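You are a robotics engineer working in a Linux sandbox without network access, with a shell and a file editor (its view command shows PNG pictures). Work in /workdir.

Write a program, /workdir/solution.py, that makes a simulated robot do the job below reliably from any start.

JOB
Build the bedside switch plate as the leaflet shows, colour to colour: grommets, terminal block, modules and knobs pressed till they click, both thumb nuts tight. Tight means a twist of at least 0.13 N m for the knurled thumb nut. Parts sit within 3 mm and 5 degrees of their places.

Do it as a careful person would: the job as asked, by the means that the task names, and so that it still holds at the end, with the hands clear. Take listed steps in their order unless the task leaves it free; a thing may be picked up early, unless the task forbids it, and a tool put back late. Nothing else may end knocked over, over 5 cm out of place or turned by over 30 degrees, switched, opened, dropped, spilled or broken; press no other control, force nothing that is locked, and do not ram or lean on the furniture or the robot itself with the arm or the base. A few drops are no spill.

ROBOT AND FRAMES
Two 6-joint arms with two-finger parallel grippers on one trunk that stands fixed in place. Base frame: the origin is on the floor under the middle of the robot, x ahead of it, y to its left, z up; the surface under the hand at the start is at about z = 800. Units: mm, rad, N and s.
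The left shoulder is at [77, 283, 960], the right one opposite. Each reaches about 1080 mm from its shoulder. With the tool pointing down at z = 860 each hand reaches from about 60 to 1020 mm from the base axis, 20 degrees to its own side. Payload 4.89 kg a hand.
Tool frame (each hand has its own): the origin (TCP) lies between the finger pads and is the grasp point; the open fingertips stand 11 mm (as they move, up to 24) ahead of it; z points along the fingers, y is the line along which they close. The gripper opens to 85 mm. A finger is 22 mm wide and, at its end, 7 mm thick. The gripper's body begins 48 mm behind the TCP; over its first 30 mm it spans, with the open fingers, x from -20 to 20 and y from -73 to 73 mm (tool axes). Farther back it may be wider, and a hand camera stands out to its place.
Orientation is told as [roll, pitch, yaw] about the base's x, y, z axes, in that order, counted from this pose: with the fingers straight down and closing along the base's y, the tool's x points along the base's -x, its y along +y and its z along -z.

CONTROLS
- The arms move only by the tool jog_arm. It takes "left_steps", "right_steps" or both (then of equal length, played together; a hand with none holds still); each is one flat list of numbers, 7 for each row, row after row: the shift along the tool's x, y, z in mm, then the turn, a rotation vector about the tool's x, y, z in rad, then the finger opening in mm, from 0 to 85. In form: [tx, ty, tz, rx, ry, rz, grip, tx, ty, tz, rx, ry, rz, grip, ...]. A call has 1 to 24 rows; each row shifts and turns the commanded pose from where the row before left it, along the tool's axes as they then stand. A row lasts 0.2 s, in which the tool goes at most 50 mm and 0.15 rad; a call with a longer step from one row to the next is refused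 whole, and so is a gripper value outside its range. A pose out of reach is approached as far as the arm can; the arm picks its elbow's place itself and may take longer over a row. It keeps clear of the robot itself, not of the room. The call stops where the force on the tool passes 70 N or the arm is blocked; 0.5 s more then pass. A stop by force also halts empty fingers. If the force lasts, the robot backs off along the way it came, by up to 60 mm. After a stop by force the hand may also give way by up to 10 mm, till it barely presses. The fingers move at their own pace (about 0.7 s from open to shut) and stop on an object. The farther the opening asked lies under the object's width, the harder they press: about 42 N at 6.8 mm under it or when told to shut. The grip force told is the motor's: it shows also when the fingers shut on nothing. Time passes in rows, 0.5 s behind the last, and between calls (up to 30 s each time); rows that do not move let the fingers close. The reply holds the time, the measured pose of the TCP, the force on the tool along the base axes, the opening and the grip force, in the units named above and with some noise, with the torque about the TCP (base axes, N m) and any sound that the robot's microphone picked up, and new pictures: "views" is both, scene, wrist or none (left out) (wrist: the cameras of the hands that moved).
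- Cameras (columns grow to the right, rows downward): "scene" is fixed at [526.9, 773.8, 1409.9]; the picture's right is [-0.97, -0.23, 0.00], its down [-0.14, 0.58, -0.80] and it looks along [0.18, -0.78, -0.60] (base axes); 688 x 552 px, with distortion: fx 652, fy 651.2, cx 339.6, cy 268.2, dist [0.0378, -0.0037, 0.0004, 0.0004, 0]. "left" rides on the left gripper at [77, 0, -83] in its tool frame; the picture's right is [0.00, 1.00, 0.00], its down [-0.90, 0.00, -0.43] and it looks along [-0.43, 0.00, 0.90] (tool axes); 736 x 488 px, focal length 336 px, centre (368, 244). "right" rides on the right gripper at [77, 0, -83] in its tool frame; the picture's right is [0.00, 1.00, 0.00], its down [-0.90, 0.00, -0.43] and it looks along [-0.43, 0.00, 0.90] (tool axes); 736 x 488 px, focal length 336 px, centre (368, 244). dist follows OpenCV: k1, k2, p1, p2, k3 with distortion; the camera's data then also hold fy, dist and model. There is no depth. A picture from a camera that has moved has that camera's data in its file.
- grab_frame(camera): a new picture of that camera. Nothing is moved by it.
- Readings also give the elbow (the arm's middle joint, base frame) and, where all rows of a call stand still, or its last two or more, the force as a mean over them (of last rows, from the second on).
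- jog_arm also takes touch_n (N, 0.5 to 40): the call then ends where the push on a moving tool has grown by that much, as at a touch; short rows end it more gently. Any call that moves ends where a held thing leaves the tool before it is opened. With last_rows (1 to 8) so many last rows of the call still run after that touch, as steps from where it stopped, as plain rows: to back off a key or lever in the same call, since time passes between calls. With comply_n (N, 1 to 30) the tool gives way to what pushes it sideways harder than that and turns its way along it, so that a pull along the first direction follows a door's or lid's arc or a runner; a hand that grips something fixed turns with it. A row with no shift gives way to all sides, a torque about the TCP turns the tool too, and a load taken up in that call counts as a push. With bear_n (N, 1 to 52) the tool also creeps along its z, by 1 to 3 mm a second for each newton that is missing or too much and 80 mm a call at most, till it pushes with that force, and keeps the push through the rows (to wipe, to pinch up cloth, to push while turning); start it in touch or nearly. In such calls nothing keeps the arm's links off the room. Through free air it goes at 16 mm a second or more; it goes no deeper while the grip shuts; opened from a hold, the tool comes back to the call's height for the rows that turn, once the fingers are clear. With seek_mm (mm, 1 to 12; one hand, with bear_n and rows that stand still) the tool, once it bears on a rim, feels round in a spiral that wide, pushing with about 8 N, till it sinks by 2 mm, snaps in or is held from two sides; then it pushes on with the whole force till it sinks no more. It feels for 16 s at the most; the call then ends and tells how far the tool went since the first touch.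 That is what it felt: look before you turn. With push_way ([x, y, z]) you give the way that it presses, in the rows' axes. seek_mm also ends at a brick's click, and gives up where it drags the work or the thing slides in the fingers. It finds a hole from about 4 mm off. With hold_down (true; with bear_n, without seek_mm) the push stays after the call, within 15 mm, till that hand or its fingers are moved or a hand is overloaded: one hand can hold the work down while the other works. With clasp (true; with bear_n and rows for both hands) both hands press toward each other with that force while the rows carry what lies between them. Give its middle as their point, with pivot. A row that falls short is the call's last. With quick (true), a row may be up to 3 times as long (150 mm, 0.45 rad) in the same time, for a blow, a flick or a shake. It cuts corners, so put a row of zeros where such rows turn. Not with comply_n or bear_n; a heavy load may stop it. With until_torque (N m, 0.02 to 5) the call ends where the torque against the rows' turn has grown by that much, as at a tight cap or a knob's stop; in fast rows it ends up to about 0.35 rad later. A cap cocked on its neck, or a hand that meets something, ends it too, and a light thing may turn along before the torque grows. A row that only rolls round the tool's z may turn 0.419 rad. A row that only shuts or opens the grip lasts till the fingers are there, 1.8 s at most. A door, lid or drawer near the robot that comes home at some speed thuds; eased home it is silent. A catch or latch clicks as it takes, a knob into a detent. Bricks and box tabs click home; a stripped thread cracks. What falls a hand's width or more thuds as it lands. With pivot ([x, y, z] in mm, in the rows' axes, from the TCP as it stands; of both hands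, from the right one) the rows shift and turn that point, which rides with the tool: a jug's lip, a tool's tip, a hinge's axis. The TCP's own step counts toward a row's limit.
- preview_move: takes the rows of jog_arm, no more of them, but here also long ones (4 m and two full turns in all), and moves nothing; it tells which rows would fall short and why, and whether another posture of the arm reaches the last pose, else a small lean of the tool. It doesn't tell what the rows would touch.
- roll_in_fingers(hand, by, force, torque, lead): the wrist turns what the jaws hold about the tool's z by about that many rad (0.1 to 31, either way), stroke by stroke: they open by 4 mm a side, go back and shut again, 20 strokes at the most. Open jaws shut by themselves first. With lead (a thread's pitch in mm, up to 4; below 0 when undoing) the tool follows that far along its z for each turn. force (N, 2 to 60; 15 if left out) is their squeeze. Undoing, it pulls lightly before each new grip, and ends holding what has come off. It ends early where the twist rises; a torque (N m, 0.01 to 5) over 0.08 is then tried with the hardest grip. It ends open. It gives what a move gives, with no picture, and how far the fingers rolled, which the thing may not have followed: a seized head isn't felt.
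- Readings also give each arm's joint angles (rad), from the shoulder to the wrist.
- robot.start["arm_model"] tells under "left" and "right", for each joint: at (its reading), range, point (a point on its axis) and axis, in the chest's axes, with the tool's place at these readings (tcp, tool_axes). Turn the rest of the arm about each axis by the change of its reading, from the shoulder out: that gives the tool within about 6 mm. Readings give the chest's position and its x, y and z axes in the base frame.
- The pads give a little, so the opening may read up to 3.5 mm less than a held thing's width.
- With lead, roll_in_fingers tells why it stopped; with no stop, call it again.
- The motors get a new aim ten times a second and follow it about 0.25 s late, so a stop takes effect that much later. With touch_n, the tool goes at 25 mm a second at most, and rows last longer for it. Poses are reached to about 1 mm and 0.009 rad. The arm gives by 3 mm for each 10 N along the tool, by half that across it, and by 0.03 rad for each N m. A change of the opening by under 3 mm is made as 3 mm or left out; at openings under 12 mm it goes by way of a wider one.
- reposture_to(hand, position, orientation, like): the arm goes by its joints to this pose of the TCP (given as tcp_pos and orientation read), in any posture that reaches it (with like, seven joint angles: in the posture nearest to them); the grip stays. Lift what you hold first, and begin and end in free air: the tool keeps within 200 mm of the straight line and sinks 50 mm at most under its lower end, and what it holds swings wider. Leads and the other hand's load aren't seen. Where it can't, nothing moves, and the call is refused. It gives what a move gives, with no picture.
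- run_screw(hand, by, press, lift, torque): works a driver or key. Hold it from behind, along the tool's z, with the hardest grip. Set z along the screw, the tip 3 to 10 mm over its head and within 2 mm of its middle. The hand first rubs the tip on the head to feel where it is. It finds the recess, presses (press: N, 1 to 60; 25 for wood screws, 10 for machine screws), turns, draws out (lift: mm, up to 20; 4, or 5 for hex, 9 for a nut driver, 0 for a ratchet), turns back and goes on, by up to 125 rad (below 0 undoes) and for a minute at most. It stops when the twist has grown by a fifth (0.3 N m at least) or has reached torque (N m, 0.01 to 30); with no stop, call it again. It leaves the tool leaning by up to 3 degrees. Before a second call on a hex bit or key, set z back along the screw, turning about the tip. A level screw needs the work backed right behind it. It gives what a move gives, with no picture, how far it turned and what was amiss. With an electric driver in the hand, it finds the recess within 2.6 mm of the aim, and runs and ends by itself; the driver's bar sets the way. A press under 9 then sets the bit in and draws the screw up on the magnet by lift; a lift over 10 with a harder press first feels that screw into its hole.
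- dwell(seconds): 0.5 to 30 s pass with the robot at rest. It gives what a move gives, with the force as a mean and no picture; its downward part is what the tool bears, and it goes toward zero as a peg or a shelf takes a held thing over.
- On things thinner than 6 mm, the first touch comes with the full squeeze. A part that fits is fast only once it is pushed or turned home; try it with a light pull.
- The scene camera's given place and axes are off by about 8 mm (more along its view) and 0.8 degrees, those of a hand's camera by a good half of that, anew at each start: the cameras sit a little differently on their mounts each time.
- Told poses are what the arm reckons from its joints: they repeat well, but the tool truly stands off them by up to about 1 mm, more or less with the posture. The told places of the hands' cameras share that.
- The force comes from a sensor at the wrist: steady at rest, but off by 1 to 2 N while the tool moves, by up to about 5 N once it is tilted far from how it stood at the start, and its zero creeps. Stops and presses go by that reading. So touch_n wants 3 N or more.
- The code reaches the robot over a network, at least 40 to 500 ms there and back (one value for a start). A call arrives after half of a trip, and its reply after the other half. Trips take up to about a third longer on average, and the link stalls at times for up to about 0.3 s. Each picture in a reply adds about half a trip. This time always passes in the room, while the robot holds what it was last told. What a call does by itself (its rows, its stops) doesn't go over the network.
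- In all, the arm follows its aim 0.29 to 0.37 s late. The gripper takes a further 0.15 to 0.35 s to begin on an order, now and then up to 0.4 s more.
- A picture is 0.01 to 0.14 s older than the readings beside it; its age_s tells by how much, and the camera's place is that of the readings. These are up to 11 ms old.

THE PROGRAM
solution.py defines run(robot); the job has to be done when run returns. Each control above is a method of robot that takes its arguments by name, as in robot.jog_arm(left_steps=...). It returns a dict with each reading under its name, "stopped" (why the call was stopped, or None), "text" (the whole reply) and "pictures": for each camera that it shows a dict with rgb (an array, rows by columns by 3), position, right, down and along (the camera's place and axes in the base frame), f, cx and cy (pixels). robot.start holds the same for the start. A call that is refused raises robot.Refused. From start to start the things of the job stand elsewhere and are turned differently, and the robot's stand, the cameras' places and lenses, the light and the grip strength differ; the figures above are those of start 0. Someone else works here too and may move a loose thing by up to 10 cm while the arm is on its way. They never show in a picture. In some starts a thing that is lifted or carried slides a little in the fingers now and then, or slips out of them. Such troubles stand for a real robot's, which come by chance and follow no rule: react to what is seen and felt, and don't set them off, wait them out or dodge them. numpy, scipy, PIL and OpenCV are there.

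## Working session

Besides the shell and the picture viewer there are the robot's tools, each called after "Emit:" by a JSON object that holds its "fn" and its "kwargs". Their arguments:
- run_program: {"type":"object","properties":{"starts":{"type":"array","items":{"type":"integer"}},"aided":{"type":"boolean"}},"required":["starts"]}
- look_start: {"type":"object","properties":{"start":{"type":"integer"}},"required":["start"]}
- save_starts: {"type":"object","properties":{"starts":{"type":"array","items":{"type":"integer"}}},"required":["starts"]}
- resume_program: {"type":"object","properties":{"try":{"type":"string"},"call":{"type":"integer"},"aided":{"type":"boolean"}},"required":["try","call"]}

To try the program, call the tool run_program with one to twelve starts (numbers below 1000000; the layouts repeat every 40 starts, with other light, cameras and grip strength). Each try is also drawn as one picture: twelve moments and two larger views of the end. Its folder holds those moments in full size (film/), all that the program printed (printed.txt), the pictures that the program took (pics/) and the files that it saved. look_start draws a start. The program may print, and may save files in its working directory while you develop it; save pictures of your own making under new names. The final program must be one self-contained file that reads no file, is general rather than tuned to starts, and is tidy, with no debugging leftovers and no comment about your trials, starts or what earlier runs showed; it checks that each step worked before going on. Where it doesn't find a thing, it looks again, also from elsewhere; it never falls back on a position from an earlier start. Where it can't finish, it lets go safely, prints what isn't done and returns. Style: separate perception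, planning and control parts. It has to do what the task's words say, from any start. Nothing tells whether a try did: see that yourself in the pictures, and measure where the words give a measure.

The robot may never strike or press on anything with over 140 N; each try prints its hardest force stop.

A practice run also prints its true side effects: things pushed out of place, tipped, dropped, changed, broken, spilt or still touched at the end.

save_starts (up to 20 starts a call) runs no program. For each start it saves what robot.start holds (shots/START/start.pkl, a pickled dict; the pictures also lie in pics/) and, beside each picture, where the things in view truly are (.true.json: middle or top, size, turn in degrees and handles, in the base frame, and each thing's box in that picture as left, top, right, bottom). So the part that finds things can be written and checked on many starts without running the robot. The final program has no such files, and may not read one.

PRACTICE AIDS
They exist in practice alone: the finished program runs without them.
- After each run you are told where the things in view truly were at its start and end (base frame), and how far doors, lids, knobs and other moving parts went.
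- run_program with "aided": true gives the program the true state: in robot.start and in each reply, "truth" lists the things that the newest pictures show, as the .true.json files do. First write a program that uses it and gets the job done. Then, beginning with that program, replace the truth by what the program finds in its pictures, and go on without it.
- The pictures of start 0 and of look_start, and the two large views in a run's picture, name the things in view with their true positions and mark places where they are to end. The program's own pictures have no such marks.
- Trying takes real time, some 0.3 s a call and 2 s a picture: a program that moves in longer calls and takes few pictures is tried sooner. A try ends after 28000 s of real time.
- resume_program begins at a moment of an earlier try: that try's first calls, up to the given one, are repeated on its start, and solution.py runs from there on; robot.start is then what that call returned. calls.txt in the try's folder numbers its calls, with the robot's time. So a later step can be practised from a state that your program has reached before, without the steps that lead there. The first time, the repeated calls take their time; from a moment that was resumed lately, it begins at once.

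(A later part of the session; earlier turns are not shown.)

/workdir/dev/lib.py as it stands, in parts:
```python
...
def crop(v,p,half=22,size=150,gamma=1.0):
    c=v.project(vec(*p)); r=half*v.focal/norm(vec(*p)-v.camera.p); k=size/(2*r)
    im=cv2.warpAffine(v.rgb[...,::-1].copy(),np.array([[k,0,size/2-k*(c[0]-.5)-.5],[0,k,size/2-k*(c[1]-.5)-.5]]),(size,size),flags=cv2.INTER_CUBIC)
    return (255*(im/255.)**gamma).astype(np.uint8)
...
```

```bash
cd /workdir; for d in runs/041_start*; do echo "== $d snaps $(grep -c 'HEARD.*snap' $d/out.txt) pops $(grep -c 'HEARD.*pop' $d/out.txt) thud $(grep -c 'HEARD.*thud' $d/out.txt)"; grep -E 'TROUBLE|ERROR|HEARD.*(pop|thud|crack)|SLIDE|PRESS_FROM|REFUSED' $d/out.txt | cut -c1-200; done; ls runs/041_start177 runs/041_start177/film; tail -3 runs/041_start177/calls.txt | cut -c1-300; grep -n "HEARD\|STEP" runs/041_start177/out.txt | tail -6 | cut -c1-200
```

```text
== runs/041_start167 snaps 9 pops 0 thud 0
 200.9 #96    TROUBLE in pick_up : the part is no longer where it was
== runs/041_start171 snaps 9 pops 0 thud 0
 260.5 #117     PRESS_FROM_ABOVE grommet P[  0.2 -39.8   1.9] r[-0.1 -0.8 -0. ] [  0. -40.   0.]
== runs/041_start173 snaps 9 pops 0 thud 0
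== runs/041_start176 snaps 9 pops 0 thud 0
 853.7 #407   TROUBLE in insert : the part slipped from the fingers
== runs/041_start177 snaps 9 pops 0 thud 0
== runs/041_start179 snaps 9 pops 0 thud 0
== runs/041_start184 snaps 9 pops 0 thud 0
== runs/041_start188 snaps 9 pops 0 thud 0
 189.2 #66    TROUBLE in pick_up : the part is no longer where it was
== runs/041_start189 snaps 9 pops 0 thud 0
== runs/041_start191 snaps 9 pops 0 thud 0
== runs/041_start196 snaps 9 pops 0 thud 0
1087.7 #476   SLIDE thumb nut      [ 749. -201.  820.] sc 1.18 e 0.66 f 0.88 tilt   0
== runs/041_start197 snaps 9 pops 0 thud 0
runs/041_start177:
calls.txt
film
film.png
log
out.txt
pics
printed.txt
solution.py

runs/041_start177/film:
00_0s.png
01_39s.png
02_71s.png
03_116s.png
04_193s.png
05_272s.png
06_335s.png
07_468s.png
08_648s.png
09_924s.png
10_1056s.png
11_1232s.png
516 1226.3 s jog_arm
517 1227.3 s jog_arm
518 1231.8 s jog_arm
704: 933.5 #419 STEP thumb nut True
778:1145.4 #463 STEP thumb nut True
819:1181.5 #485     . R 7 {'bear_n': 32} [700.0, 55.9, 905.9] w 21.5 F [-5.2 -3.7 29.3] HEARD snap 
827:1186.4 #489 STEP red knob True
870:1222.8 #513     . R 7 {'bear_n': 32} [700.4, 27.5, 905.5] w 21.5 F [-6.1 -0.9 31.2] HEARD snap 
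878:1227.3 #517 STEP blue knob True
```

View /workdir/runs/041_start177/film.png

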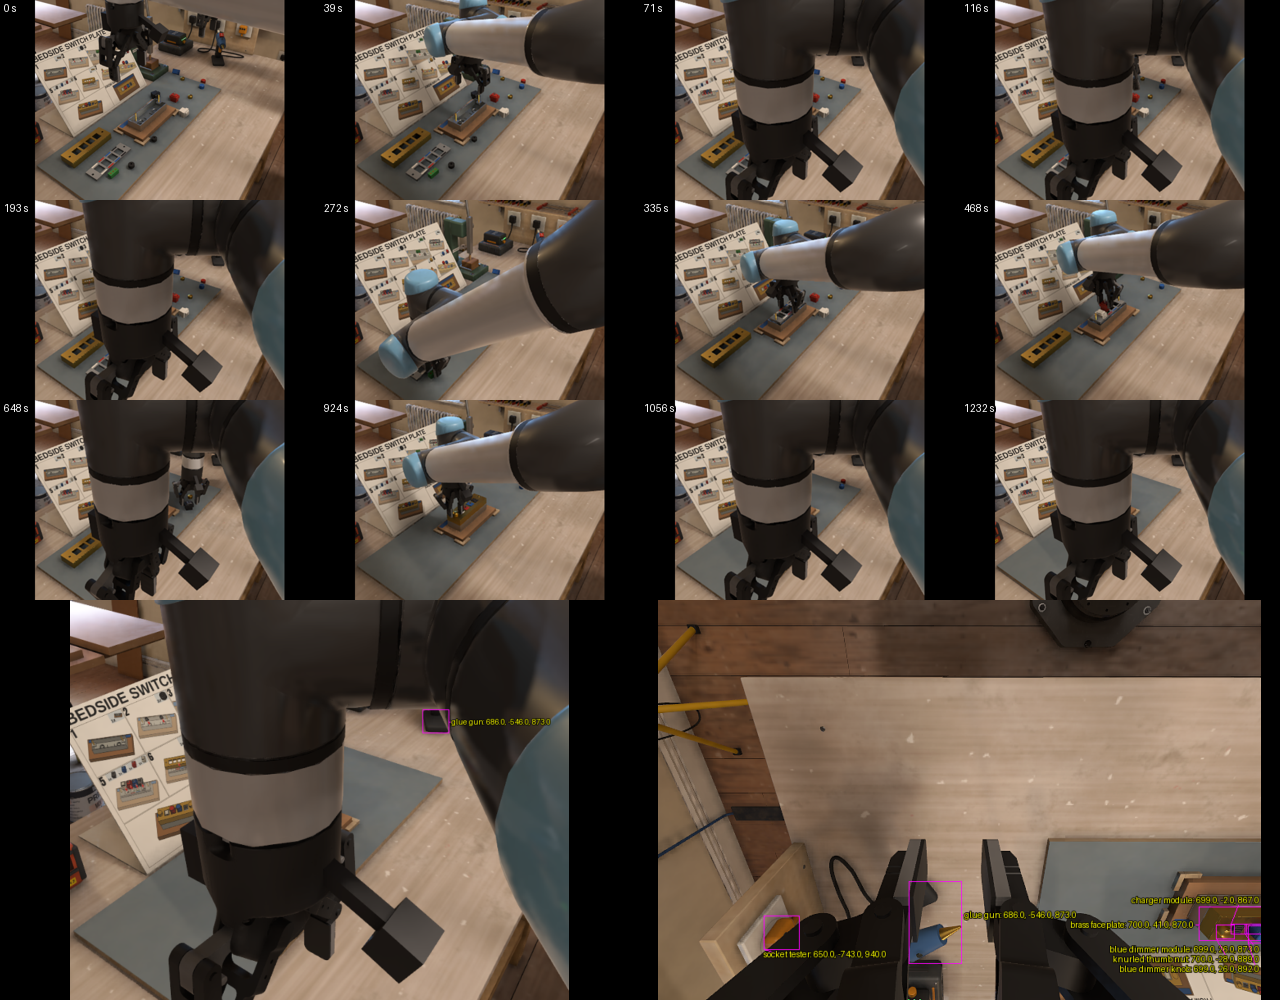

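```bash
cd /workdir && ls runs/041_start177/pics | tail -4; f=$(ls runs/041_start177/pics/*.png | tail -1); python3 -c "
from PIL import Image
im=Image.open('$f'); im.resize((1104,732)).save('pics/m.png')"
```

```text
556_right.json
556_right.png
561_right.json
561_right.png
```

View /workdir/pics/m.png

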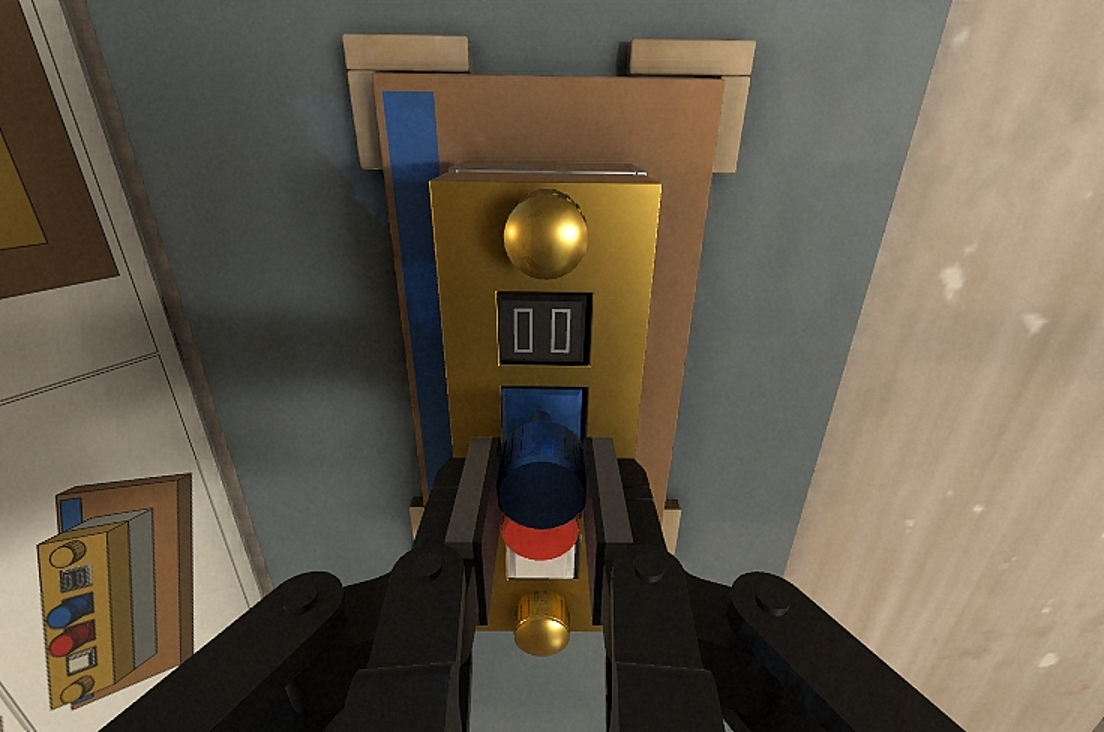

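Emit:
{"fn": "run_program", "kwargs": {"starts": [1002,2003,3010,4012,5018,6020,7025,8026,9027,10030,11032,12033]}}

```text
start 1002: the program ran to its end; ended at 1327 s after 566 calls; force stops 0; side effects: none; picture: runs/042_start1002/film.png
truly, at the start (base frame, mm): grey grid frame middle [680.0, 265.0, 816.0], turned -90.0 degrees; brass faceplate middle [775.0, 265.0, 824.0], turned -90.0 degrees; rubber cable grommet middle [610.0, 195.0, 820.0], turned -90.0 degrees; rubber cable grommet middle [610.0, 245.0, 820.0], turned -90.0 degrees; earth terminal block middle [628.0, 307.0, 819.0], turned -113.0 degrees; rocker switch module middle [702.0, -330.0, 820.0], turned -101.0 degrees; red dimmer module middle [837.0, -91.0, 824.0], turned 178.0 degrees; blue dimmer module middle [584.0, -85.0, 824.0], turned 140.0 degrees; charger module middle [732.0, -114.0, 824.0], turned -13.0 degrees; knurled thumb nut middle [794.0, -302.0, 819.0], turned 150.0 degrees; red dimmer knob middle [678.0, -228.0, 820.0], turned -84.0 degrees; knurled thumb nut middle [594.0, -298.0, 819.0], turned -59.0 degrees; blue dimmer knob middle [637.0, -173.0, 820.0], turned 29.0 degrees; drill driver chuck middle [787.0, 460.0, 1007.0], turned to -0.0 degrees (shut 0.0, open 360.0); drill driver trigger middle [882.0, 460.0, 959.0], slid to -0.0 (shut 0.0, open 8.0); drill driver direction switch middle [912.0, 456.0, 974.0], slid to 0.0 (shut 0.0, open 8.0)
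truly, at the end (base frame, mm): brass faceplate middle [699.0, 41.0, 870.0], turned -90.0 degrees; rocker switch module middle [699.0, 83.0, 867.0], turned -90.0 degrees; red dimmer module middle [699.0, 55.0, 873.0], turned -89.0 degrees; blue dimmer module middle [699.0, 27.0, 873.0], turned 90.0 degrees; charger module middle [699.0, -1.0, 867.0], turned -89.0 degrees; knurled thumb nut middle [699.0, -27.0, 889.0], turned -143.0 degrees; knurled thumb nut middle [699.0, 109.0, 889.0], turned -111.0 degrees; blue dimmer knob middle [699.0, 27.0, 892.0], turned 105.0 degrees; socket tester middle [650.0, -743.0, 940.0], turned -180.0 degrees; glue gun middle [686.0, -546.0, 873.0], turned -150.0 degrees
truly, parts that move: drill driver chuck turns from 0 (shut) to 360 (open) degrees: -0 at the start, -0 to -0 on the way, -0 at the end; drill driver trigger slides from 0 (shut) to 8 (open) mm: -0 at the start, -0 to -0 on the way, -0 at the end; drill driver direction switch slides from 0 (shut) to 8 (open) mm: 0 at the start, 0 to 0 on the way, 0 at the end; glue gun switch turns from -8 (shut) to 8 (open) degrees: -8 at the start, -8 to -8 on the way, -8 at the end; drill driver battery release button slides from 0 (shut) to 4 (open) mm: -0 at the start, -0 to -0 on the way, -0 at the end; arbor press ram slides from 0 (shut) to 40 (open) mm: -0 at the start, -0 to -0 on the way, -0 at the end; fluted dowel slides from 0 (shut) to 25 (open) mm: 0 at the start, 0 to 0 on the way, 0 at the end
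The switch plate is built.
t 1326 calls 567 10:the part is no longer where it was

start 2003: the program ran to its end; ended at 1329 s after 574 calls; force stops 0; side effects: none; picture: runs/042_start2003/film.png
truly, at the start (base frame, mm): grey grid frame middle [730.0, 215.0, 816.0], turned -90.0 degrees; brass faceplate middle [828.0, 240.0, 824.0], turned 92.0 degrees; rubber cable grommet middle [656.0, 197.0, 820.0], turned -103.0 degrees; rubber cable grommet middle [668.0, 80.0, 820.0], turned -29.0 degrees; earth terminal block middle [660.0, 255.0, 819.0], turned -90.0 degrees; rocker switch module middle [872.0, -266.0, 824.0], turned -80.0 degrees; red dimmer module middle [849.0, 57.0, 824.0], turned -118.0 degrees; blue dimmer module middle [832.0, -320.0, 824.0], turned -100.0 degrees; charger module middle [852.0, -171.0, 824.0], turned 57.0 degrees; knurled thumb nut middle [754.0, -260.0, 819.0], turned 83.0 degrees; red dimmer knob middle [680.0, -235.0, 820.0], turned -110.0 degrees; knurled thumb nut middle [647.0, -312.0, 819.0], turned -107.0 degrees; blue dimmer knob middle [585.0, -245.0, 808.0], turned -23.0 degrees; drill driver chuck middle [837.0, 410.0, 1007.0], turned to -0.0 degrees (shut 0.0, open 360.0); mounted steel back box middle [750.0, -10.0, 851.0], turned -90.0 degrees
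truly, at the end (base frame, mm): brass faceplate middle [751.0, -9.0, 870.0], turned 90.0 degrees; rocker switch module middle [752.0, 33.0, 867.0], turned 90.0 degrees; red dimmer module middle [752.0, 5.0, 873.0], turned -91.0 degrees; blue dimmer module middle [752.0, -23.0, 873.0], turned -90.0 degrees; charger module middle [751.0, -51.0, 867.0], turned 89.0 degrees; knurled thumb nut middle [751.0, 58.0, 889.0], turned 157.0 degrees; red dimmer knob middle [752.0, 5.0, 892.0], turned -39.0 degrees; knurled thumb nut middle [750.0, -78.0, 889.0], turned -34.0 degrees; blue dimmer knob middle [752.0, -23.0, 892.0], turned 60.0 degrees
truly, parts that move: drill driver chuck turns from 0 (shut) to 360 (open) degrees: -0 at the start, -0 to -0 on the way, -0 at the end; glue gun switch turns from -8 (shut) to 8 (open) degrees: -8 at the start, -8 to -8 on the way, -8 at the end; drill driver trigger slides from 0 (shut) to 8 (open) mm: -0 at the start, -0 to -0 on the way, -0 at the end; drill driver direction switch slides from 0 (shut) to 8 (open) mm: 0 at the start, 0 to 0 on the way, 0 at the end; drill driver battery release button slides from 0 (shut) to 4 (open) mm: -0 at the start, -0 to -0 on the way, -0 at the end; arbor press ram slides from 0 (shut) to 40 (open) mm: -0 at the start, -0 to -0 on the way, -0 at the end; fluted dowel slides from 0 (shut) to 25 (open) mm: 0 at the start, 0 to 0 on the way, 0 at the end
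The switch plate is built.
t 1329 calls 575 3:the part is no longer where it was

start 3010: the program ran to its end; ended at 1383 s after 582 calls; force stops 0; side effects: none; picture: runs/042_start3010/film.png
truly, at the start (base frame, mm): grey grid frame middle [780.0, 365.0, 816.0], turned -90.0 degrees; brass faceplate middle [875.0, 365.0, 824.0], turned -90.0 degrees; rubber cable grommet middle [729.0, 275.0, 820.0], turned -100.0 degrees; rubber cable grommet middle [717.0, 101.0, 820.0], turned 56.0 degrees; earth terminal block middle [710.0, 405.0, 819.0], turned -90.0 degrees; rocker switch module middle [904.0, -88.0, 824.0], turned -172.0 degrees; red dimmer module middle [893.0, 72.0, 824.0], turned -108.0 degrees; blue dimmer module middle [816.0, -204.0, 824.0], turned -140.0 degrees; charger module middle [904.0, 2.0, 824.0], turned -62.0 degrees; knurled thumb nut middle [709.0, 59.0, 819.0], turned -74.0 degrees; red dimmer knob middle [787.0, -128.0, 820.0], turned -130.0 degrees; knurled thumb nut middle [729.0, -178.0, 819.0], turned -62.0 degrees; blue dimmer knob middle [712.0, -61.0, 820.0], turned 76.0 degrees; mounted steel back box middle [800.0, 140.0, 851.0], turned -90.0 degrees; switch kit board middle [810.0, 140.0, 810.0], turned -90.0 degrees; drill driver chuck middle [887.0, 560.0, 1007.0], turned to -0.0 degrees (shut 0.0, open 360.0)
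truly, at the end (base frame, mm): brass faceplate middle [801.0, 140.0, 870.0], turned -90.0 degrees; rocker switch module middle [801.0, 183.0, 867.0], turned 90.0 degrees; red dimmer module middle [801.0, 155.0, 873.0], turned -90.0 degrees; blue dimmer module middle [801.0, 127.0, 873.0], turned 90.0 degrees; charger module middle [801.0, 99.0, 867.0], turned -91.0 degrees; knurled thumb nut middle [801.0, 208.0, 889.0], turned 139.0 degrees; red dimmer knob middle [801.0, 155.0, 892.0], turned 165.0 degrees; knurled thumb nut middle [801.0, 72.0, 889.0], turned -148.0 degrees; blue dimmer knob middle [801.0, 127.0, 892.0], turned 15.0 degrees
truly, parts that move: drill driver chuck turns from 0 (shut) to 360 (open) degrees: -0 at the start, -0 to -0 on the way, -0 at the end; drill driver trigger slides from 0 (shut) to 8 (open) mm: -0 at the start, -0 to -0 on the way, -0 at the end; arbor press ram slides from 0 (shut) to 40 (open) mm: -0 at the start, -0 to -0 on the way, -0 at the end; fluted dowel slides from 0 (shut) to 25 (open) mm: 0 at the start, 0 to 0 on the way, 0 at the end; glue gun trigger slides from 0 (shut) to 12 (open) mm: -0 at the start, -0 to -0 on the way, -0 at the end; drill driver battery release button slides from 0 (shut) to 4 (open) mm: -0 at the start, -0 to -0 on the way, -0 at the end; laser level switch turns from -8 (shut) to 8 (open) degrees: -8 at the start, -8 to -8 on the way, -8 at the end
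The switch plate is built.
t 1383 calls 583 3:the part slipped from the fingers

start 4012: the program ran to its end; ended at 1292 s after 568 calls; force stops 0; side effects: none; picture: runs/042_start4012/film.png
truly, at the start (base frame, mm): grey grid frame middle [780.0, 315.0, 816.0], turned -90.0 degrees; brass faceplate middle [875.0, 315.0, 824.0], turned -90.0 degrees; rubber cable grommet middle [714.0, 178.0, 820.0], turned 129.0 degrees; rubber cable grommet middle [702.0, 81.0, 820.0], turned 178.0 degrees; earth terminal block middle [710.0, 355.0, 819.0], turned -90.0 degrees; rocker switch module middle [880.0, -263.0, 824.0], turned -9.0 degrees; red dimmer module middle [899.0, 37.0, 824.0], turned 15.0 degrees; blue dimmer module middle [831.0, -158.0, 824.0], turned 32.0 degrees; charger module middle [829.0, -67.0, 824.0], turned -109.0 degrees; knurled thumb nut middle [748.0, -72.0, 819.0], turned 119.0 degrees; red dimmer knob middle [656.0, -184.0, 808.0], turned -67.0 degrees; knurled thumb nut middle [688.0, -230.0, 819.0], turned 44.0 degrees; blue dimmer knob middle [714.0, -139.0, 820.0], turned 68.0 degrees; glue gun switch middle [800.0, -520.0, 949.0], turned to -8.0 degrees (shut -8.0, open 8.0); glue gun trigger middle [791.0, -505.0, 885.0], slid to -0.0 (shut 0.0, open 12.0); glue gun middle [786.0, -496.0, 873.0], turned -150.0 degrees
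truly, at the end (base frame, mm): brass faceplate middle [802.0, 91.0, 870.0], turned -90.0 degrees; rocker switch module middle [802.0, 133.0, 867.0], turned 89.0 degrees; red dimmer module middle [802.0, 105.0, 873.0], turned 90.0 degrees; blue dimmer module middle [802.0, 77.0, 873.0], turned 90.0 degrees; charger module middle [802.0, 49.0, 867.0], turned -91.0 degrees; knurled thumb nut middle [801.0, 159.0, 889.0], turned 29.0 degrees; red dimmer knob middle [802.0, 105.0, 892.0], turned 13.0 degrees; knurled thumb nut middle [801.0, 23.0, 889.0], turned -45.0 degrees; blue dimmer knob middle [802.0, 77.0, 892.0], turned 14.0 degrees
truly, parts that move: glue gun switch turns from -8 (shut) to 8 (open) degrees: -8 at the start, -8 to -8 on the way, -8 at the end; glue gun trigger slides from 0 (shut) to 12 (open) mm: -0 at the start, -0 to -0 on the way, -0 at the end; drill driver chuck turns from 0 (shut) to 360 (open) degrees: -0 at the start, -0 to -0 on the way, -0 at the end; drill driver battery release button slides from 0 (shut) to 4 (open) mm: -0 at the start, -0 to -0 on the way, -0 at the end; drill driver trigger slides from 0 (shut) to 8 (open) mm: -0 at the start, -0 to -0 on the way, -0 at the end; arbor press ram slides from 0 (shut) to 40 (open) mm: -0 at the start, -0 to -0 on the way, -0 at the end; fluted dowel slides from 0 (shut) to 25 (open) mm: 0 at the start, 0 to 0 on the way, 0 at the end; laser level switch turns from -8 (shut) to 8 (open) degrees: -8 at the start, -8 to -8 on the way, -8 at the end
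The switch plate is built.
t 1292 calls 569

start 5018: the program ran to its end; ended at 1601 s after 611 calls; force stops 0; side effects: none; picture: runs/042_start5018/film.png
truly, at the start (base frame, mm): grey grid frame middle [830.0, 215.0, 816.0], turned -90.0 degrees; brass faceplate middle [925.0, 215.0, 824.0], turned -90.0 degrees; rubber cable grommet middle [776.0, 195.0, 820.0], turned 38.0 degrees; rubber cable grommet middle [760.0, 110.0, 820.0], turned 6.0 degrees; earth terminal block middle [760.0, 255.0, 819.0], turned -90.0 degrees; rocker switch module middle [731.0, -122.0, 824.0], turned 19.0 degrees; red dimmer module middle [952.0, -25.0, 824.0], turned -12.0 degrees; blue dimmer module middle [925.0, -345.0, 824.0], turned 157.0 degrees; charger module middle [899.0, -188.0, 824.0], turned -148.0 degrees; knurled thumb nut middle [877.0, -284.0, 819.0], turned -168.0 degrees; red dimmer knob middle [770.0, -264.0, 820.0], turned -43.0 degrees; knurled thumb nut middle [721.0, -263.0, 819.0], turned 59.0 degrees; blue dimmer knob middle [815.0, -333.0, 820.0], turned 103.0 degrees
truly, at the end (base frame, mm): brass faceplate middle [849.0, -9.0, 870.0], turned 90.0 degrees; rocker switch module middle [851.0, 33.0, 867.0], turned 90.0 degrees; red dimmer module middle [850.0, 5.0, 873.0], turned -90.0 degrees; blue dimmer module middle [850.0, -23.0, 873.0], turned 90.0 degrees; charger module middle [850.0, -51.0, 867.0], turned -90.0 degrees; knurled thumb nut middle [850.0, 58.0, 889.0], turned 130.0 degrees; red dimmer knob middle [850.0, 5.0, 892.0], turned -126.0 degrees; knurled thumb nut middle [850.0, -78.0, 889.0], turned 118.0 degrees; blue dimmer knob middle [850.0, -23.0, 892.0], turned -168.0 degrees
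truly, parts that move: drill driver chuck turns from 0 (shut) to 360 (open) degrees: -0 at the start, -0 to -0 on the way, -0 at the end; drill driver trigger slides from 0 (shut) to 8 (open) mm: -0 at the start, -0 to -0 on the way, -0 at the end; drill driver battery release button slides from 0 (shut) to 4 (open) mm: -0 at the start, -0 to -0 on the way, -0 at the end; arbor press ram slides from 0 (shut) to 40 (open) mm: -0 at the start, -0 to -0 on the way, -0 at the end; fluted dowel slides from 0 (shut) to 25 (open) mm: 0 at the start, 0 to 0 on the way, 0 at the end; glue gun trigger slides from 0 (shut) to 12 (open) mm: -0 at the start, -0 to -0 on the way, -0 at the end
The switch plate is built.
t 1601 calls 612

start 6020: the program ran to its end; ended at 1363 s after 586 calls; force stops 0; side effects: none; picture: runs/042_start6020/film.png
truly, at the start (base frame, mm): grey grid frame middle [780.0, 265.0, 816.0], turned -90.0 degrees; brass faceplate middle [875.0, 265.0, 824.0], turned -90.0 degrees; rubber cable grommet middle [710.0, 195.0, 820.0], turned -90.0 degrees; rubber cable grommet middle [709.0, 259.0, 820.0], turned 139.0 degrees; earth terminal block middle [710.0, 305.0, 819.0], turned -90.0 degrees; rocker switch module middle [876.0, -332.0, 818.0], turned -86.0 degrees; red dimmer module middle [897.0, 15.0, 824.0], turned 163.0 degrees; blue dimmer module middle [847.0, -171.0, 824.0], turned 83.0 degrees; charger module middle [802.0, -123.0, 824.0], turned 94.0 degrees; knurled thumb nut middle [941.0, -212.0, 819.0], turned -61.0 degrees; red dimmer knob middle [707.0, -298.0, 820.0], turned 175.0 degrees; knurled thumb nut middle [748.0, -171.0, 819.0], turned 95.0 degrees; blue dimmer knob middle [774.0, -296.0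, 820.0], turned 142.0 degrees; drill driver chuck middle [887.0, 460.0, 1007.0], turned to -0.0 degrees (shut 0.0, open 360.0); mounted steel back box middle [800.0, 40.0, 851.0], turned -90.0 degrees; switch kit board middle [810.0, 40.0, 810.0], turned -90.0 degrees
truly, at the end (base frame, mm): brass faceplate middle [800.0, 40.0, 870.0], turned -91.0 degrees; rocker switch module middle [801.0, 82.0, 867.0], turned -91.0 degrees; red dimmer module middle [801.0, 54.0, 873.0], turned 89.0 degrees; blue dimmer module middle [800.0, 26.0, 873.0], turned 90.0 degrees; charger module middle [800.0, -2.0, 867.0], turned -91.0 degrees; knurled thumb nut middle [800.0, -28.0, 889.0], turned -169.0 degrees; red dimmer knob middle [801.0, 54.0, 892.0], turned -105.0 degrees; knurled thumb nut middle [800.0, 108.0, 889.0], turned 22.0 degrees; blue dimmer knob middle [800.0, 26.0, 892.0], turned -136.0 degrees
truly, parts that move: drill driver chuck turns from 0 (shut) to 360 (open) degrees: -0 at the start, -0 to -0 on the way, -0 at the end; drill driver battery release button slides from 0 (shut) to 4 (open) mm: -0 at the start, -0 to -0 on the way, -0 at the end; arbor press ram slides from 0 (shut) to 40 (open) mm: -0 at the start, -0 to -0 on the way, -0 at the end; fluted dowel slides from 0 (shut) to 25 (open) mm: 0 at the start, 0 to 0 on the way, 0 at the end; glue gun trigger slides from 0 (shut) to 12 (open) mm: -0 at the start, -0 to -0 on the way, -0 at the end
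The switch plate is built.
t 1363 calls 587 5:the part slipped from the fingers

start 7025: the program ran to its end; ended at 1351 s after 594 calls; force stops 0; side effects: none; picture: runs/042_start7025/film.png
truly, at the start (base frame, mm): grey grid frame middle [780.0, 215.0, 816.0], turned -90.0 degrees; brass faceplate middle [910.0, 166.0, 824.0], turned -80.0 degrees; rubber cable grommet middle [734.0, 123.0, 820.0], turned -8.0 degrees; rubber cable grommet middle [710.0, 195.0, 820.0], turned -90.0 degrees; earth terminal block middle [710.0, 255.0, 819.0], turned -90.0 degrees; rocker switch module middle [932.0, -337.0, 824.0], turned 25.0 degrees; red dimmer module middle [898.0, -31.0, 824.0], turned -116.0 degrees; blue dimmer module middle [898.0, -259.0, 824.0], turned -168.0 degrees; charger module middle [917.0, -129.0, 824.0], turned 106.0 degrees; knurled thumb nut middle [705.0, -102.0, 819.0], turned -134.0 degrees; red dimmer knob middle [627.0, -265.0, 808.0], turned -96.0 degrees; knurled thumb nut middle [739.0, -255.0, 819.0], turned 138.0 degrees; blue dimmer knob middle [680.0, -287.0, 820.0], turned -73.0 degrees; glue gun switch middle [800.0, -620.0, 949.0], turned to -8.0 degrees (shut -8.0, open 8.0); glue gun trigger middle [791.0, -605.0, 885.0], slid to -0.0 (shut 0.0, open 12.0); mounted steel back box middle [800.0, -10.0, 851.0], turned -90.0 degrees
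truly, at the end (base frame, mm): brass faceplate middle [801.0, -9.0, 870.0], turned -90.0 degrees; rocker switch module middle [800.0, 32.0, 867.0], turned 90.0 degrees; red dimmer module middle [800.0, 4.0, 873.0], turned -90.0 degrees; blue dimmer module middle [800.0, -24.0, 873.0], turned 90.0 degrees; charger module middle [800.0, -52.0, 867.0], turned 90.0 degrees; knurled thumb nut middle [800.0, 59.0, 889.0], turned 151.0 degrees; red dimmer knob middle [800.0, 4.0, 892.0], turned 179.0 degrees; knurled thumb nut middle [800.0, -77.0, 889.0], turned -153.0 degrees; blue dimmer knob middle [800.0, -24.0, 892.0], turned -162.0 degrees
truly, parts that move: glue gun switch turns from -8 (shut) to 8 (open) degrees: -8 at the start, -8 to -8 on the way, -8 at the end; glue gun trigger slides from 0 (shut) to 12 (open) mm: -0 at the start, -0 to -0 on the way, -0 at the end; drill driver chuck turns from 0 (shut) to 360 (open) degrees: -0 at the start, -0 to -0 on the way, -0 at the end; drill driver battery release button slides from 0 (shut) to 4 (open) mm: -0 at the start, -0 to -0 on the way, -0 at the end; arbor press ram slides from 0 (shut) to 40 (open) mm: -0 at the start, -0 to -0 on the way, -0 at the end; fluted dowel slides from 0 (shut) to 25 (open) mm: 0 at the start, 0 to 0 on the way, 0 at the end; laser level switch turns from -8 (shut) to 8 (open) degrees: -8 at the start, -8 to -8 on the way, -8 at the end
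The switch plate is built.
t 1351 calls 595

start 8026: the program ran to its end; ended at 1379 s after 628 calls; force stops 0; side effects: none; picture: runs/042_start8026/film.png
truly, at the start (base frame, mm): grey grid frame middle [780.0, 365.0, 816.0], turned -90.0 degrees; brass faceplate middle [875.0, 365.0, 824.0], turned -90.0 degrees; rubber cable grommet middle [704.0, 361.0, 820.0], turned 39.0 degrees; rubber cable grommet middle [704.0, 233.0, 820.0], turned 21.0 degrees; earth terminal block middle [710.0, 405.0, 819.0], turned -90.0 degrees; rocker switch module middle [832.0, -76.0, 824.0], turned -152.0 degrees; red dimmer module middle [900.0, 36.0, 824.0], turned -97.0 degrees; blue dimmer module middle [673.0, -15.0, 824.0], turned -5.0 degrees; charger module middle [893.0, 109.0, 824.0], turned -174.0 degrees; knurled thumb nut middle [705.0, 52.0, 819.0], turned 61.0 degrees; red dimmer knob middle [723.0, -90.0, 820.0], turned 125.0 degrees; knurled thumb nut middle [651.0, -116.0, 807.0], turned 127.0 degrees; blue dimmer knob middle [715.0, -50.0, 820.0], turned -82.0 degrees; mounted steel back box middle [800.0, 140.0, 851.0], turned -90.0 degrees; drill driver chuck middle [887.0, 560.0, 1007.0], turned to -0.0 degrees (shut 0.0, open 360.0); glue gun switch middle [800.0, -470.0, 949.0], turned to -8.0 degrees (shut -8.0, open 8.0)
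truly, at the end (base frame, mm): brass faceplate middle [801.0, 140.0, 870.0], turned -90.0 degrees; rocker switch module middle [800.0, 183.0, 867.0], turned 89.0 degrees; red dimmer module middle [800.0, 155.0, 873.0], turned -90.0 degrees; blue dimmer module middle [800.0, 127.0, 873.0], turned -91.0 degrees; charger module middle [799.0, 99.0, 867.0], turned 89.0 degrees; knurled thumb nut middle [801.0, 209.0, 889.0], turned -25.0 degrees; red dimmer knob middle [800.0, 155.0, 892.0], turned 74.0 degrees; knurled thumb nut middle [800.0, 73.0, 889.0], turned 28.0 degrees; blue dimmer knob middle [800.0, 127.0, 892.0], turned -143.0 degrees; socket tester middle [750.0, -643.0, 940.0], turned -180.0 degrees
truly, parts that move: drill driver chuck turns from 0 (shut) to 360 (open) degrees: -0 at the start, -0 to -0 on the way, -0 at the end; glue gun switch turns from -8 (shut) to 8 (open) degrees: -8 at the start, -8 to -8 on the way, -8 at the end; drill driver battery release button slides from 0 (shut) to 4 (open) mm: -0 at the start, -0 to -0 on the way, -0 at the end; arbor press ram slides from 0 (shut) to 40 (open) mm: -0 at the start, -0 to -0 on the way, -0 at the end; fluted dowel slides from 0 (shut) to 25 (open) mm: 0 at the start, 0 to 0 on the way, 0 at the end; glue gun trigger slides from 0 (shut) to 12 (open) mm: -0 at the start, -0 to -0 on the way, -0 at the end
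The switch plate is built.
t 1379 calls 629

start 9027: the program ran to its end; ended at 1271 s after 546 calls; force stops 0; side effects: none; picture: runs/042_start9027/film.png
truly, at the start (base frame, mm): grey grid frame middle [780.0, 215.0, 816.0], turned -90.0 degrees; brass faceplate middle [875.0, 215.0, 824.0], turned -90.0 degrees; rubber cable grommet middle [715.0, 208.0, 820.0], turned 110.0 degrees; rubber cable grommet middle [704.0, 107.0, 820.0], turned 20.0 degrees; earth terminal block middle [710.0, 255.0, 819.0], turned -90.0 degrees; rocker switch module middle [801.0, -251.0, 824.0], turned -127.0 degrees; red dimmer module middle [829.0, -157.0, 824.0], turned 118.0 degrees; blue dimmer module middle [840.0, -336.0, 824.0], turned -47.0 degrees; charger module middle [919.0, -40.0, 824.0], turned -160.0 degrees; knurled thumb nut middle [674.0, -147.0, 819.0], turned 46.0 degrees; red dimmer knob middle [722.0, -352.0, 820.0], turned 64.0 degrees; knurled thumb nut middle [686.0, -259.0, 819.0], turned -36.0 degrees; blue dimmer knob middle [742.0, -287.0, 820.0], turned -179.0 degrees; mounted steel back box middle [800.0, -10.0, 851.0], turned -90.0 degrees; drill driver chuck middle [887.0, 410.0, 1007.0], turned to -0.0 degrees (shut 0.0, open 360.0); switch kit board middle [810.0, -10.0, 810.0], turned -90.0 degrees
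truly, at the end (base frame, mm): brass faceplate middle [801.0, -10.0, 870.0], turned -90.0 degrees; rocker switch module middle [800.0, 32.0, 867.0], turned -90.0 degrees; red dimmer module middle [800.0, 4.0, 873.0], turned 90.0 degrees; blue dimmer module middle [800.0, -24.0, 873.0], turned -90.0 degrees; charger module middle [800.0, -52.0, 867.0], turned -90.0 degrees; knurled thumb nut middle [801.0, 58.0, 889.0], turned -22.0 degrees; red dimmer knob middle [800.0, 4.0, 892.0], turned 152.0 degrees; knurled thumb nut middle [800.0, -78.0, 889.0], turned 31.0 degrees; blue dimmer knob middle [800.0, -24.0, 892.0], turned 104.0 degrees
truly, parts that move: drill driver chuck turns from 0 (shut) to 360 (open) degrees: -0 at the start, -0 to -0 on the way, -0 at the end; drill driver trigger slides from 0 (shut) to 8 (open) mm: -0 at the start, -0 to -0 on the way, -0 at the end; drill driver direction switch slides from 0 (shut) to 8 (open) mm: 0 at the start, 0 to 0 on the way, 0 at the end; drill driver battery release button slides from 0 (shut) to 4 (open) mm: -0 at the start, -0 to -0 on the way, -0 at the end; arbor press ram slides from 0 (shut) to 40 (open) mm: -0 at the start, -0 to -0 on the way, -0 at the end; fluted dowel slides from 0 (shut) to 25 (open) mm: 0 at the start, 0 to 0 on the way, 0 at the end; glue gun trigger slides from 0 (shut) to 12 (open) mm: -0 at the start, -0 to -0 on the way, -0 at the end; laser level switch turns from -8 (shut) to 8 (open) degrees: -8 at the start, -8 to -8 on the way, -8 at the end
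The switch plate is built.
t 1271 calls 547

start 10030: the program ran to its end; ended at 1336 s after 579 calls; force stops 0; side effects: none; picture: runs/042_start10030/film.png
truly, at the start (base frame, mm): grey grid frame middle [730.0, 315.0, 816.0], turned -90.0 degrees; brass faceplate middle [825.0, 315.0, 824.0], turned -90.0 degrees; rubber cable grommet middle [684.0, 227.0, 820.0], turned -6.0 degrees; rubber cable grommet middle [660.0, 295.0, 820.0], turned -90.0 degrees; earth terminal block middle [660.0, 355.0, 819.0], turned -90.0 degrees; rocker switch module middle [782.0, -97.0, 824.0], turned -146.0 degrees; red dimmer module middle [839.0, 120.0, 824.0], turned -73.0 degrees; blue dimmer module middle [832.0, -118.0, 824.0], turned -20.0 degrees; charger module middle [729.0, -54.0, 824.0], turned -103.0 degrees; knurled thumb nut middle [875.0, -242.0, 819.0], turned 20.0 degrees; red dimmer knob middle [583.0, -113.0, 808.0], turned -3.0 degrees; knurled thumb nut middle [690.0, -154.0, 819.0], turned -108.0 degrees; blue dimmer knob middle [738.0, -293.0, 808.0], turned 56.0 degrees; drill driver chuck middle [837.0, 510.0, 1007.0], turned to -0.0 degrees (shut 0.0, open 360.0); mounted steel back box middle [750.0, 90.0, 851.0], turned -90.0 degrees; switch kit board middle [760.0, 90.0, 810.0], turned -90.0 degrees
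truly, at the end (base frame, mm): brass faceplate middle [752.0, 89.0, 870.0], turned -90.0 degrees; rocker switch module middle [752.0, 131.0, 867.0], turned -90.0 degrees; red dimmer module middle [752.0, 103.0, 873.0], turned -90.0 degrees; blue dimmer module middle [752.0, 75.0, 873.0], turned -91.0 degrees; charger module middle [752.0, 47.0, 867.0], turned -90.0 degrees; knurled thumb nut middle [751.0, 21.0, 889.0], turned 85.0 degrees; red dimmer knob middle [752.0, 103.0, 892.0], turned 62.0 degrees; knurled thumb nut middle [751.0, 157.0, 889.0], turned 179.0 degrees; glue gun switch middle [750.0, -520.0, 949.0], turned to -8.0 degrees (shut -8.0, open 8.0); glue gun trigger middle [741.0, -505.0, 885.0], slid to -0.0 (shut 0.0, open 12.0)
truly, parts that move: drill driver chuck turns from 0 (shut) to 360 (open) degrees: -0 at the start, -0 to -0 on the way, -0 at the end; glue gun switch turns from -8 (shut) to 8 (open) degrees: -8 at the start, -8 to -8 on the way, -8 at the end; glue gun trigger slides from 0 (shut) to 12 (open) mm: -0 at the start, -0 to -0 on the way, -0 at the end; drill driver battery release button slides from 0 (shut) to 4 (open) mm: -0 at the start, -0 to -0 on the way, -0 at the end; laser level switch turns from -8 (shut) to 8 (open) degrees: -8 at the start, -8 to -8 on the way, -8 at the end; drill driver trigger slides from 0 (shut) to 8 (open) mm: -0 at the start, -0 to -0 on the way, -0 at the end; arbor press ram slides from 0 (shut) to 40 (open) mm: -0 at the start, -0 to -0 on the way, -0 at the end; fluted dowel slides from 0 (shut) to 25 (open) mm: 0 at the start, 0 to 0 on the way, 0 at the end
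The switch plate is built.
t 1336 calls 580

start 11032: the program ran to its end; ended at 1403 s after 575 calls; force stops 0; side effects: none; picture: runs/042_start11032/film.png
truly, at the start (base frame, mm): grey grid frame middle [780.0, 315.0, 816.0], turned -90.0 degrees; brass faceplate middle [875.0, 315.0, 824.0], turned -90.0 degrees; rubber cable grommet middle [703.0, 261.0, 820.0], turned 112.0 degrees; rubber cable grommet middle [712.0, 92.0, 820.0], turned 18.0 degrees; earth terminal block middle [727.0, 350.0, 819.0], turned 85.0 degrees; rocker switch module middle [892.0, -138.0, 824.0], turned 145.0 degrees; red dimmer module middle [890.0, 72.0, 824.0], turned 96.0 degrees; blue dimmer module middle [931.0, -254.0, 824.0], turned 131.0 degrees; charger module middle [914.0, 16.0, 824.0], turned -78.0 degrees; knurled thumb nut middle [742.0, -57.0, 819.0], turned 136.0 degrees; red dimmer knob middle [626.0, -154.0, 808.0], turned -96.0 degrees; knurled thumb nut middle [681.0, -114.0, 819.0], turned -79.0 degrees; blue dimmer knob middle [736.0, -225.0, 820.0], turned 144.0 degrees
truly, at the end (base frame, mm): brass faceplate middle [800.0, 90.0, 870.0], turned -90.0 degrees; rocker switch module middle [799.0, 132.0, 867.0], turned 90.0 degrees; red dimmer module middle [799.0, 104.0, 873.0], turned 90.0 degrees; blue dimmer module middle [799.0, 76.0, 873.0], turned 89.0 degrees; charger module middle [799.0, 48.0, 867.0], turned -91.0 degrees; knurled thumb nut middle [799.0, 158.0, 889.0], turned 75.0 degrees; red dimmer knob middle [799.0, 104.0, 892.0], turned -152.0 degrees; knurled thumb nut middle [799.0, 22.0, 889.0], turned -163.0 degrees; blue dimmer knob middle [799.0, 76.0, 892.0], turned -139.0 degrees
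truly, parts that move: glue gun switch turns from -8 (shut) to 8 (open) degrees: -8 at the start, -8 to -8 on the way, -8 at the end; drill driver chuck turns from 0 (shut) to 360 (open) degrees: -0 at the start, -0 to -0 on the way, -0 at the end; drill driver battery release button slides from 0 (shut) to 4 (open) mm: -0 at the start, -0 to -0 on the way, -0 at the end; arbor press ram slides from 0 (shut) to 40 (open) mm: -0 at the start, -0 to -0 on the way, -0 at the end; fluted dowel slides from 0 (shut) to 25 (open) mm: 0 at the start, 0 to 0 on the way, 0 at the end; glue gun trigger slides from 0 (shut) to 12 (open) mm: -0 at the start, -0 to -0 on the way, -0 at the end; laser level switch turns from -8 (shut) to 8 (open) degrees: -8 at the start, -8 to -8 on the way, -8 at the end
The switch plate is built.
t 1402 calls 576

start 12033: the program ran to its end; ended at 1452 s after 608 calls; force stops 0; side effects: none; picture: runs/042_start12033/film.png
truly, at the start (base frame, mm): grey grid frame middle [730.0, 315.0, 816.0], turned -90.0 degrees; brass faceplate middle [825.0, 315.0, 824.0], turned -90.0 degrees; rubber cable grommet middle [664.0, 146.0, 820.0], turned -177.0 degrees; rubber cable grommet middle [660.0, 295.0, 820.0], turned -90.0 degrees; earth terminal block middle [660.0, 355.0, 819.0], turned -90.0 degrees; rocker switch module middle [874.0, -124.0, 824.0], turned -135.0 degrees; red dimmer module middle [841.0, 93.0, 824.0], turned 122.0 degrees; blue dimmer module middle [852.0, -222.0, 824.0], turned 128.0 degrees; charger module middle [878.0, -22.0, 824.0], turned -76.0 degrees; knurled thumb nut middle [755.0, -147.0, 819.0], turned -129.0 degrees; red dimmer knob middle [600.0, -182.0, 808.0], turned -91.0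 degrees; knurled thumb nut middle [645.0, -210.0, 819.0], turned -136.0 degrees; blue dimmer knob middle [690.0, -255.0, 820.0], turned -138.0 degrees; drill driver chuck middle [837.0, 510.0, 1007.0], turned to -0.0 degrees (shut 0.0, open 360.0); mounted steel back box middle [750.0, 90.0, 851.0], turned -90.0 degrees; switch kit board middle [760.0, 90.0, 810.0], turned -90.0 degrees
truly, at the end (base frame, mm): brass faceplate middle [750.0, 89.0, 870.0], turned -90.0 degrees; rocker switch module middle [750.0, 131.0, 867.0], turned -90.0 degrees; red dimmer module middle [750.0, 103.0, 873.0], turned 90.0 degrees; blue dimmer module middle [750.0, 75.0, 873.0], turned 90.0 degrees; charger module middle [750.0, 47.0, 867.0], turned -89.0 degrees; knurled thumb nut middle [749.0, 157.0, 889.0], turned 162.0 degrees; red dimmer knob middle [750.0, 103.0, 892.0], turned -165.0 degrees; knurled thumb nut middle [749.0, 21.0, 889.0], turned 154.0 degrees; blue dimmer knob middle [750.0, 75.0, 892.0], turned 135.0 degrees; glue gun switch middle [750.0, -520.0, 949.0], turned to -8.0 degrees (shut -8.0, open 8.0); socket tester middle [700.0, -693.0, 940.0], turned 180.0 degrees; glue gun trigger middle [741.0, -505.0, 885.0], slid to -0.0 (shut 0.0, open 12.0)
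truly, parts that move: drill driver chuck turns from 0 (shut) to 360 (open) degrees: -0 at the start, -0 to -0 on the way, -0 at the end; glue gun switch turns from -8 (shut) to 8 (open) degrees: -8 at the start, -8 to -8 on the way, -8 at the end; glue gun trigger slides from 0 (shut) to 12 (open) mm: -0 at the start, -0 to -0 on the way, -0 at the end; drill driver battery release button slides from 0 (shut) to 4 (open) mm: -0 at the start, -0 to -0 on the way, -0 at the end; arbor press ram slides from 0 (shut) to 40 (open) mm: -0 at the start, -0 to -0 on the way, -0 at the end; fluted dowel slides from 0 (shut) to 25 (open) mm: 0 at the start, 0 to 0 on the way, 0 at the end; laser level switch turns from -8 (shut) to 8 (open) degrees: -8 at the start, -8 to -8 on the way, -8 at the end
The switch plate is built.
t 1452 calls 609 7:the part is no longer where it was
```

```bash
cd /workdir; for d in runs/042_start*; do echo "== $d snaps $(grep -c 'HEARD.*snap' $d/out.txt) pops $(grep -c 'HEARD.*pop' $d/out.txt) thud $(grep -c 'HEARD.*thud' $d/out.txt) torque $(grep -c 'roll_in.*torque.*|.*torque' $d/out.txt)"; grep -E 'TROUBLE|ERROR|HEARD.*(pop|thud|crack)|SLIDE|PRESS_FROM|REFUSED' $d/out.txt | cut -c1-160; done; tail -14 runs/042_start10030/out.txt | cut -c1-160; python3 -c "
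from PIL import Image
import glob
a=Image.open('runs/042_start10030/film.png').crop((0,600,1280,1000))
b=Image.open(sorted(glob.glob('runs/042_start1002/pics/*.png'))[-1])
m=Image.new('RGB',(1280,888)); m.paste(a,(0,0)); m.paste(b,(0,400)); m.save('pics/m.png')"
```

```text
== runs/042_start1002 snaps 9 pops 0 thud 0 torque 2
1023.7 #461   TROUBLE in pick_up : the part is no longer where it was
== runs/042_start10030 snaps 9 pops 0 thud 0 torque 2
== runs/042_start11032 snaps 9 pops 0 thud 0 torque 2
== runs/042_start12033 snaps 9 pops 0 thud 0 torque 2
 733.7 #367   TROUBLE in pick_up : the part is no longer where it was
== runs/042_start2003 snaps 9 pops 0 thud 0 torque 2
 286.9 #146   TROUBLE in pick_up : the part is no longer where it was
== runs/042_start3010 snaps 9 pops 0 thud 0 torque 2
 315.9 #154   TROUBLE in insert : the part slipped from the fingers
== runs/042_start4012 snaps 9 pops 0 thud 0 torque 2
== runs/042_start5018 snaps 9 pops 0 thud 0 torque 2
== runs/042_start6020 snaps 9 pops 0 thud 0 torque 2
 575.6 #287   TROUBLE in insert : the part slipped from the fingers
== runs/042_start7025 snaps 9 pops 0 thud 0 torque 2
== runs/042_start8026 snaps 9 pops 0 thud 0 torque 2
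== runs/042_start9027 snaps 9 pops 0 thud 0 torque 2
1322.7 #572     ENTER Carry(right blue knob lean 0 w 22/38 -> [751.  75. 884.] lean 0 final grip [-0.7  0.4 27.8]) P[751.6  74.7 884.4] r[  0.    0.  -53.3] 0
1325.1 #573       . R 9 {'touch_n': 4.5} [752.6, 75.7, 913.8] w 22.0   | stopped in row 9 (right hand): the force on the tool changed by as much as was asked; t
1325.1 #573     enter => True 
1327.3 #574     . R 7 {'bear_n': 32} [752.7, 75.6, 912.2] w 22.0 F [-4.9 -1.4 31.9] HEARD snap 
1328.2 #575     . R 1  [752.6, 75.6, 912.3] w 22.0 F [-1.2  1.3  2.6]  
1328.2 #575     LET_GO 26.00
1329.8 #576       . R 1  [752.8, 75.7, 911.5] w 25.6   
1330.8 #577       . R 1  [752.7, 75.8, 918.3] w 25.6   
1331.7 #578       . R 1  [752.9, 75.7, 935.8] w 25.6   
1331.7 #578   insert => True 
1331.7 #578 fit_part => True 
1331.7 #578 STEP blue knob True
1336.0 #579 . R 17  [383.2, -481.0, 1131.7] w 25.6   
1336.0 #579 END
```

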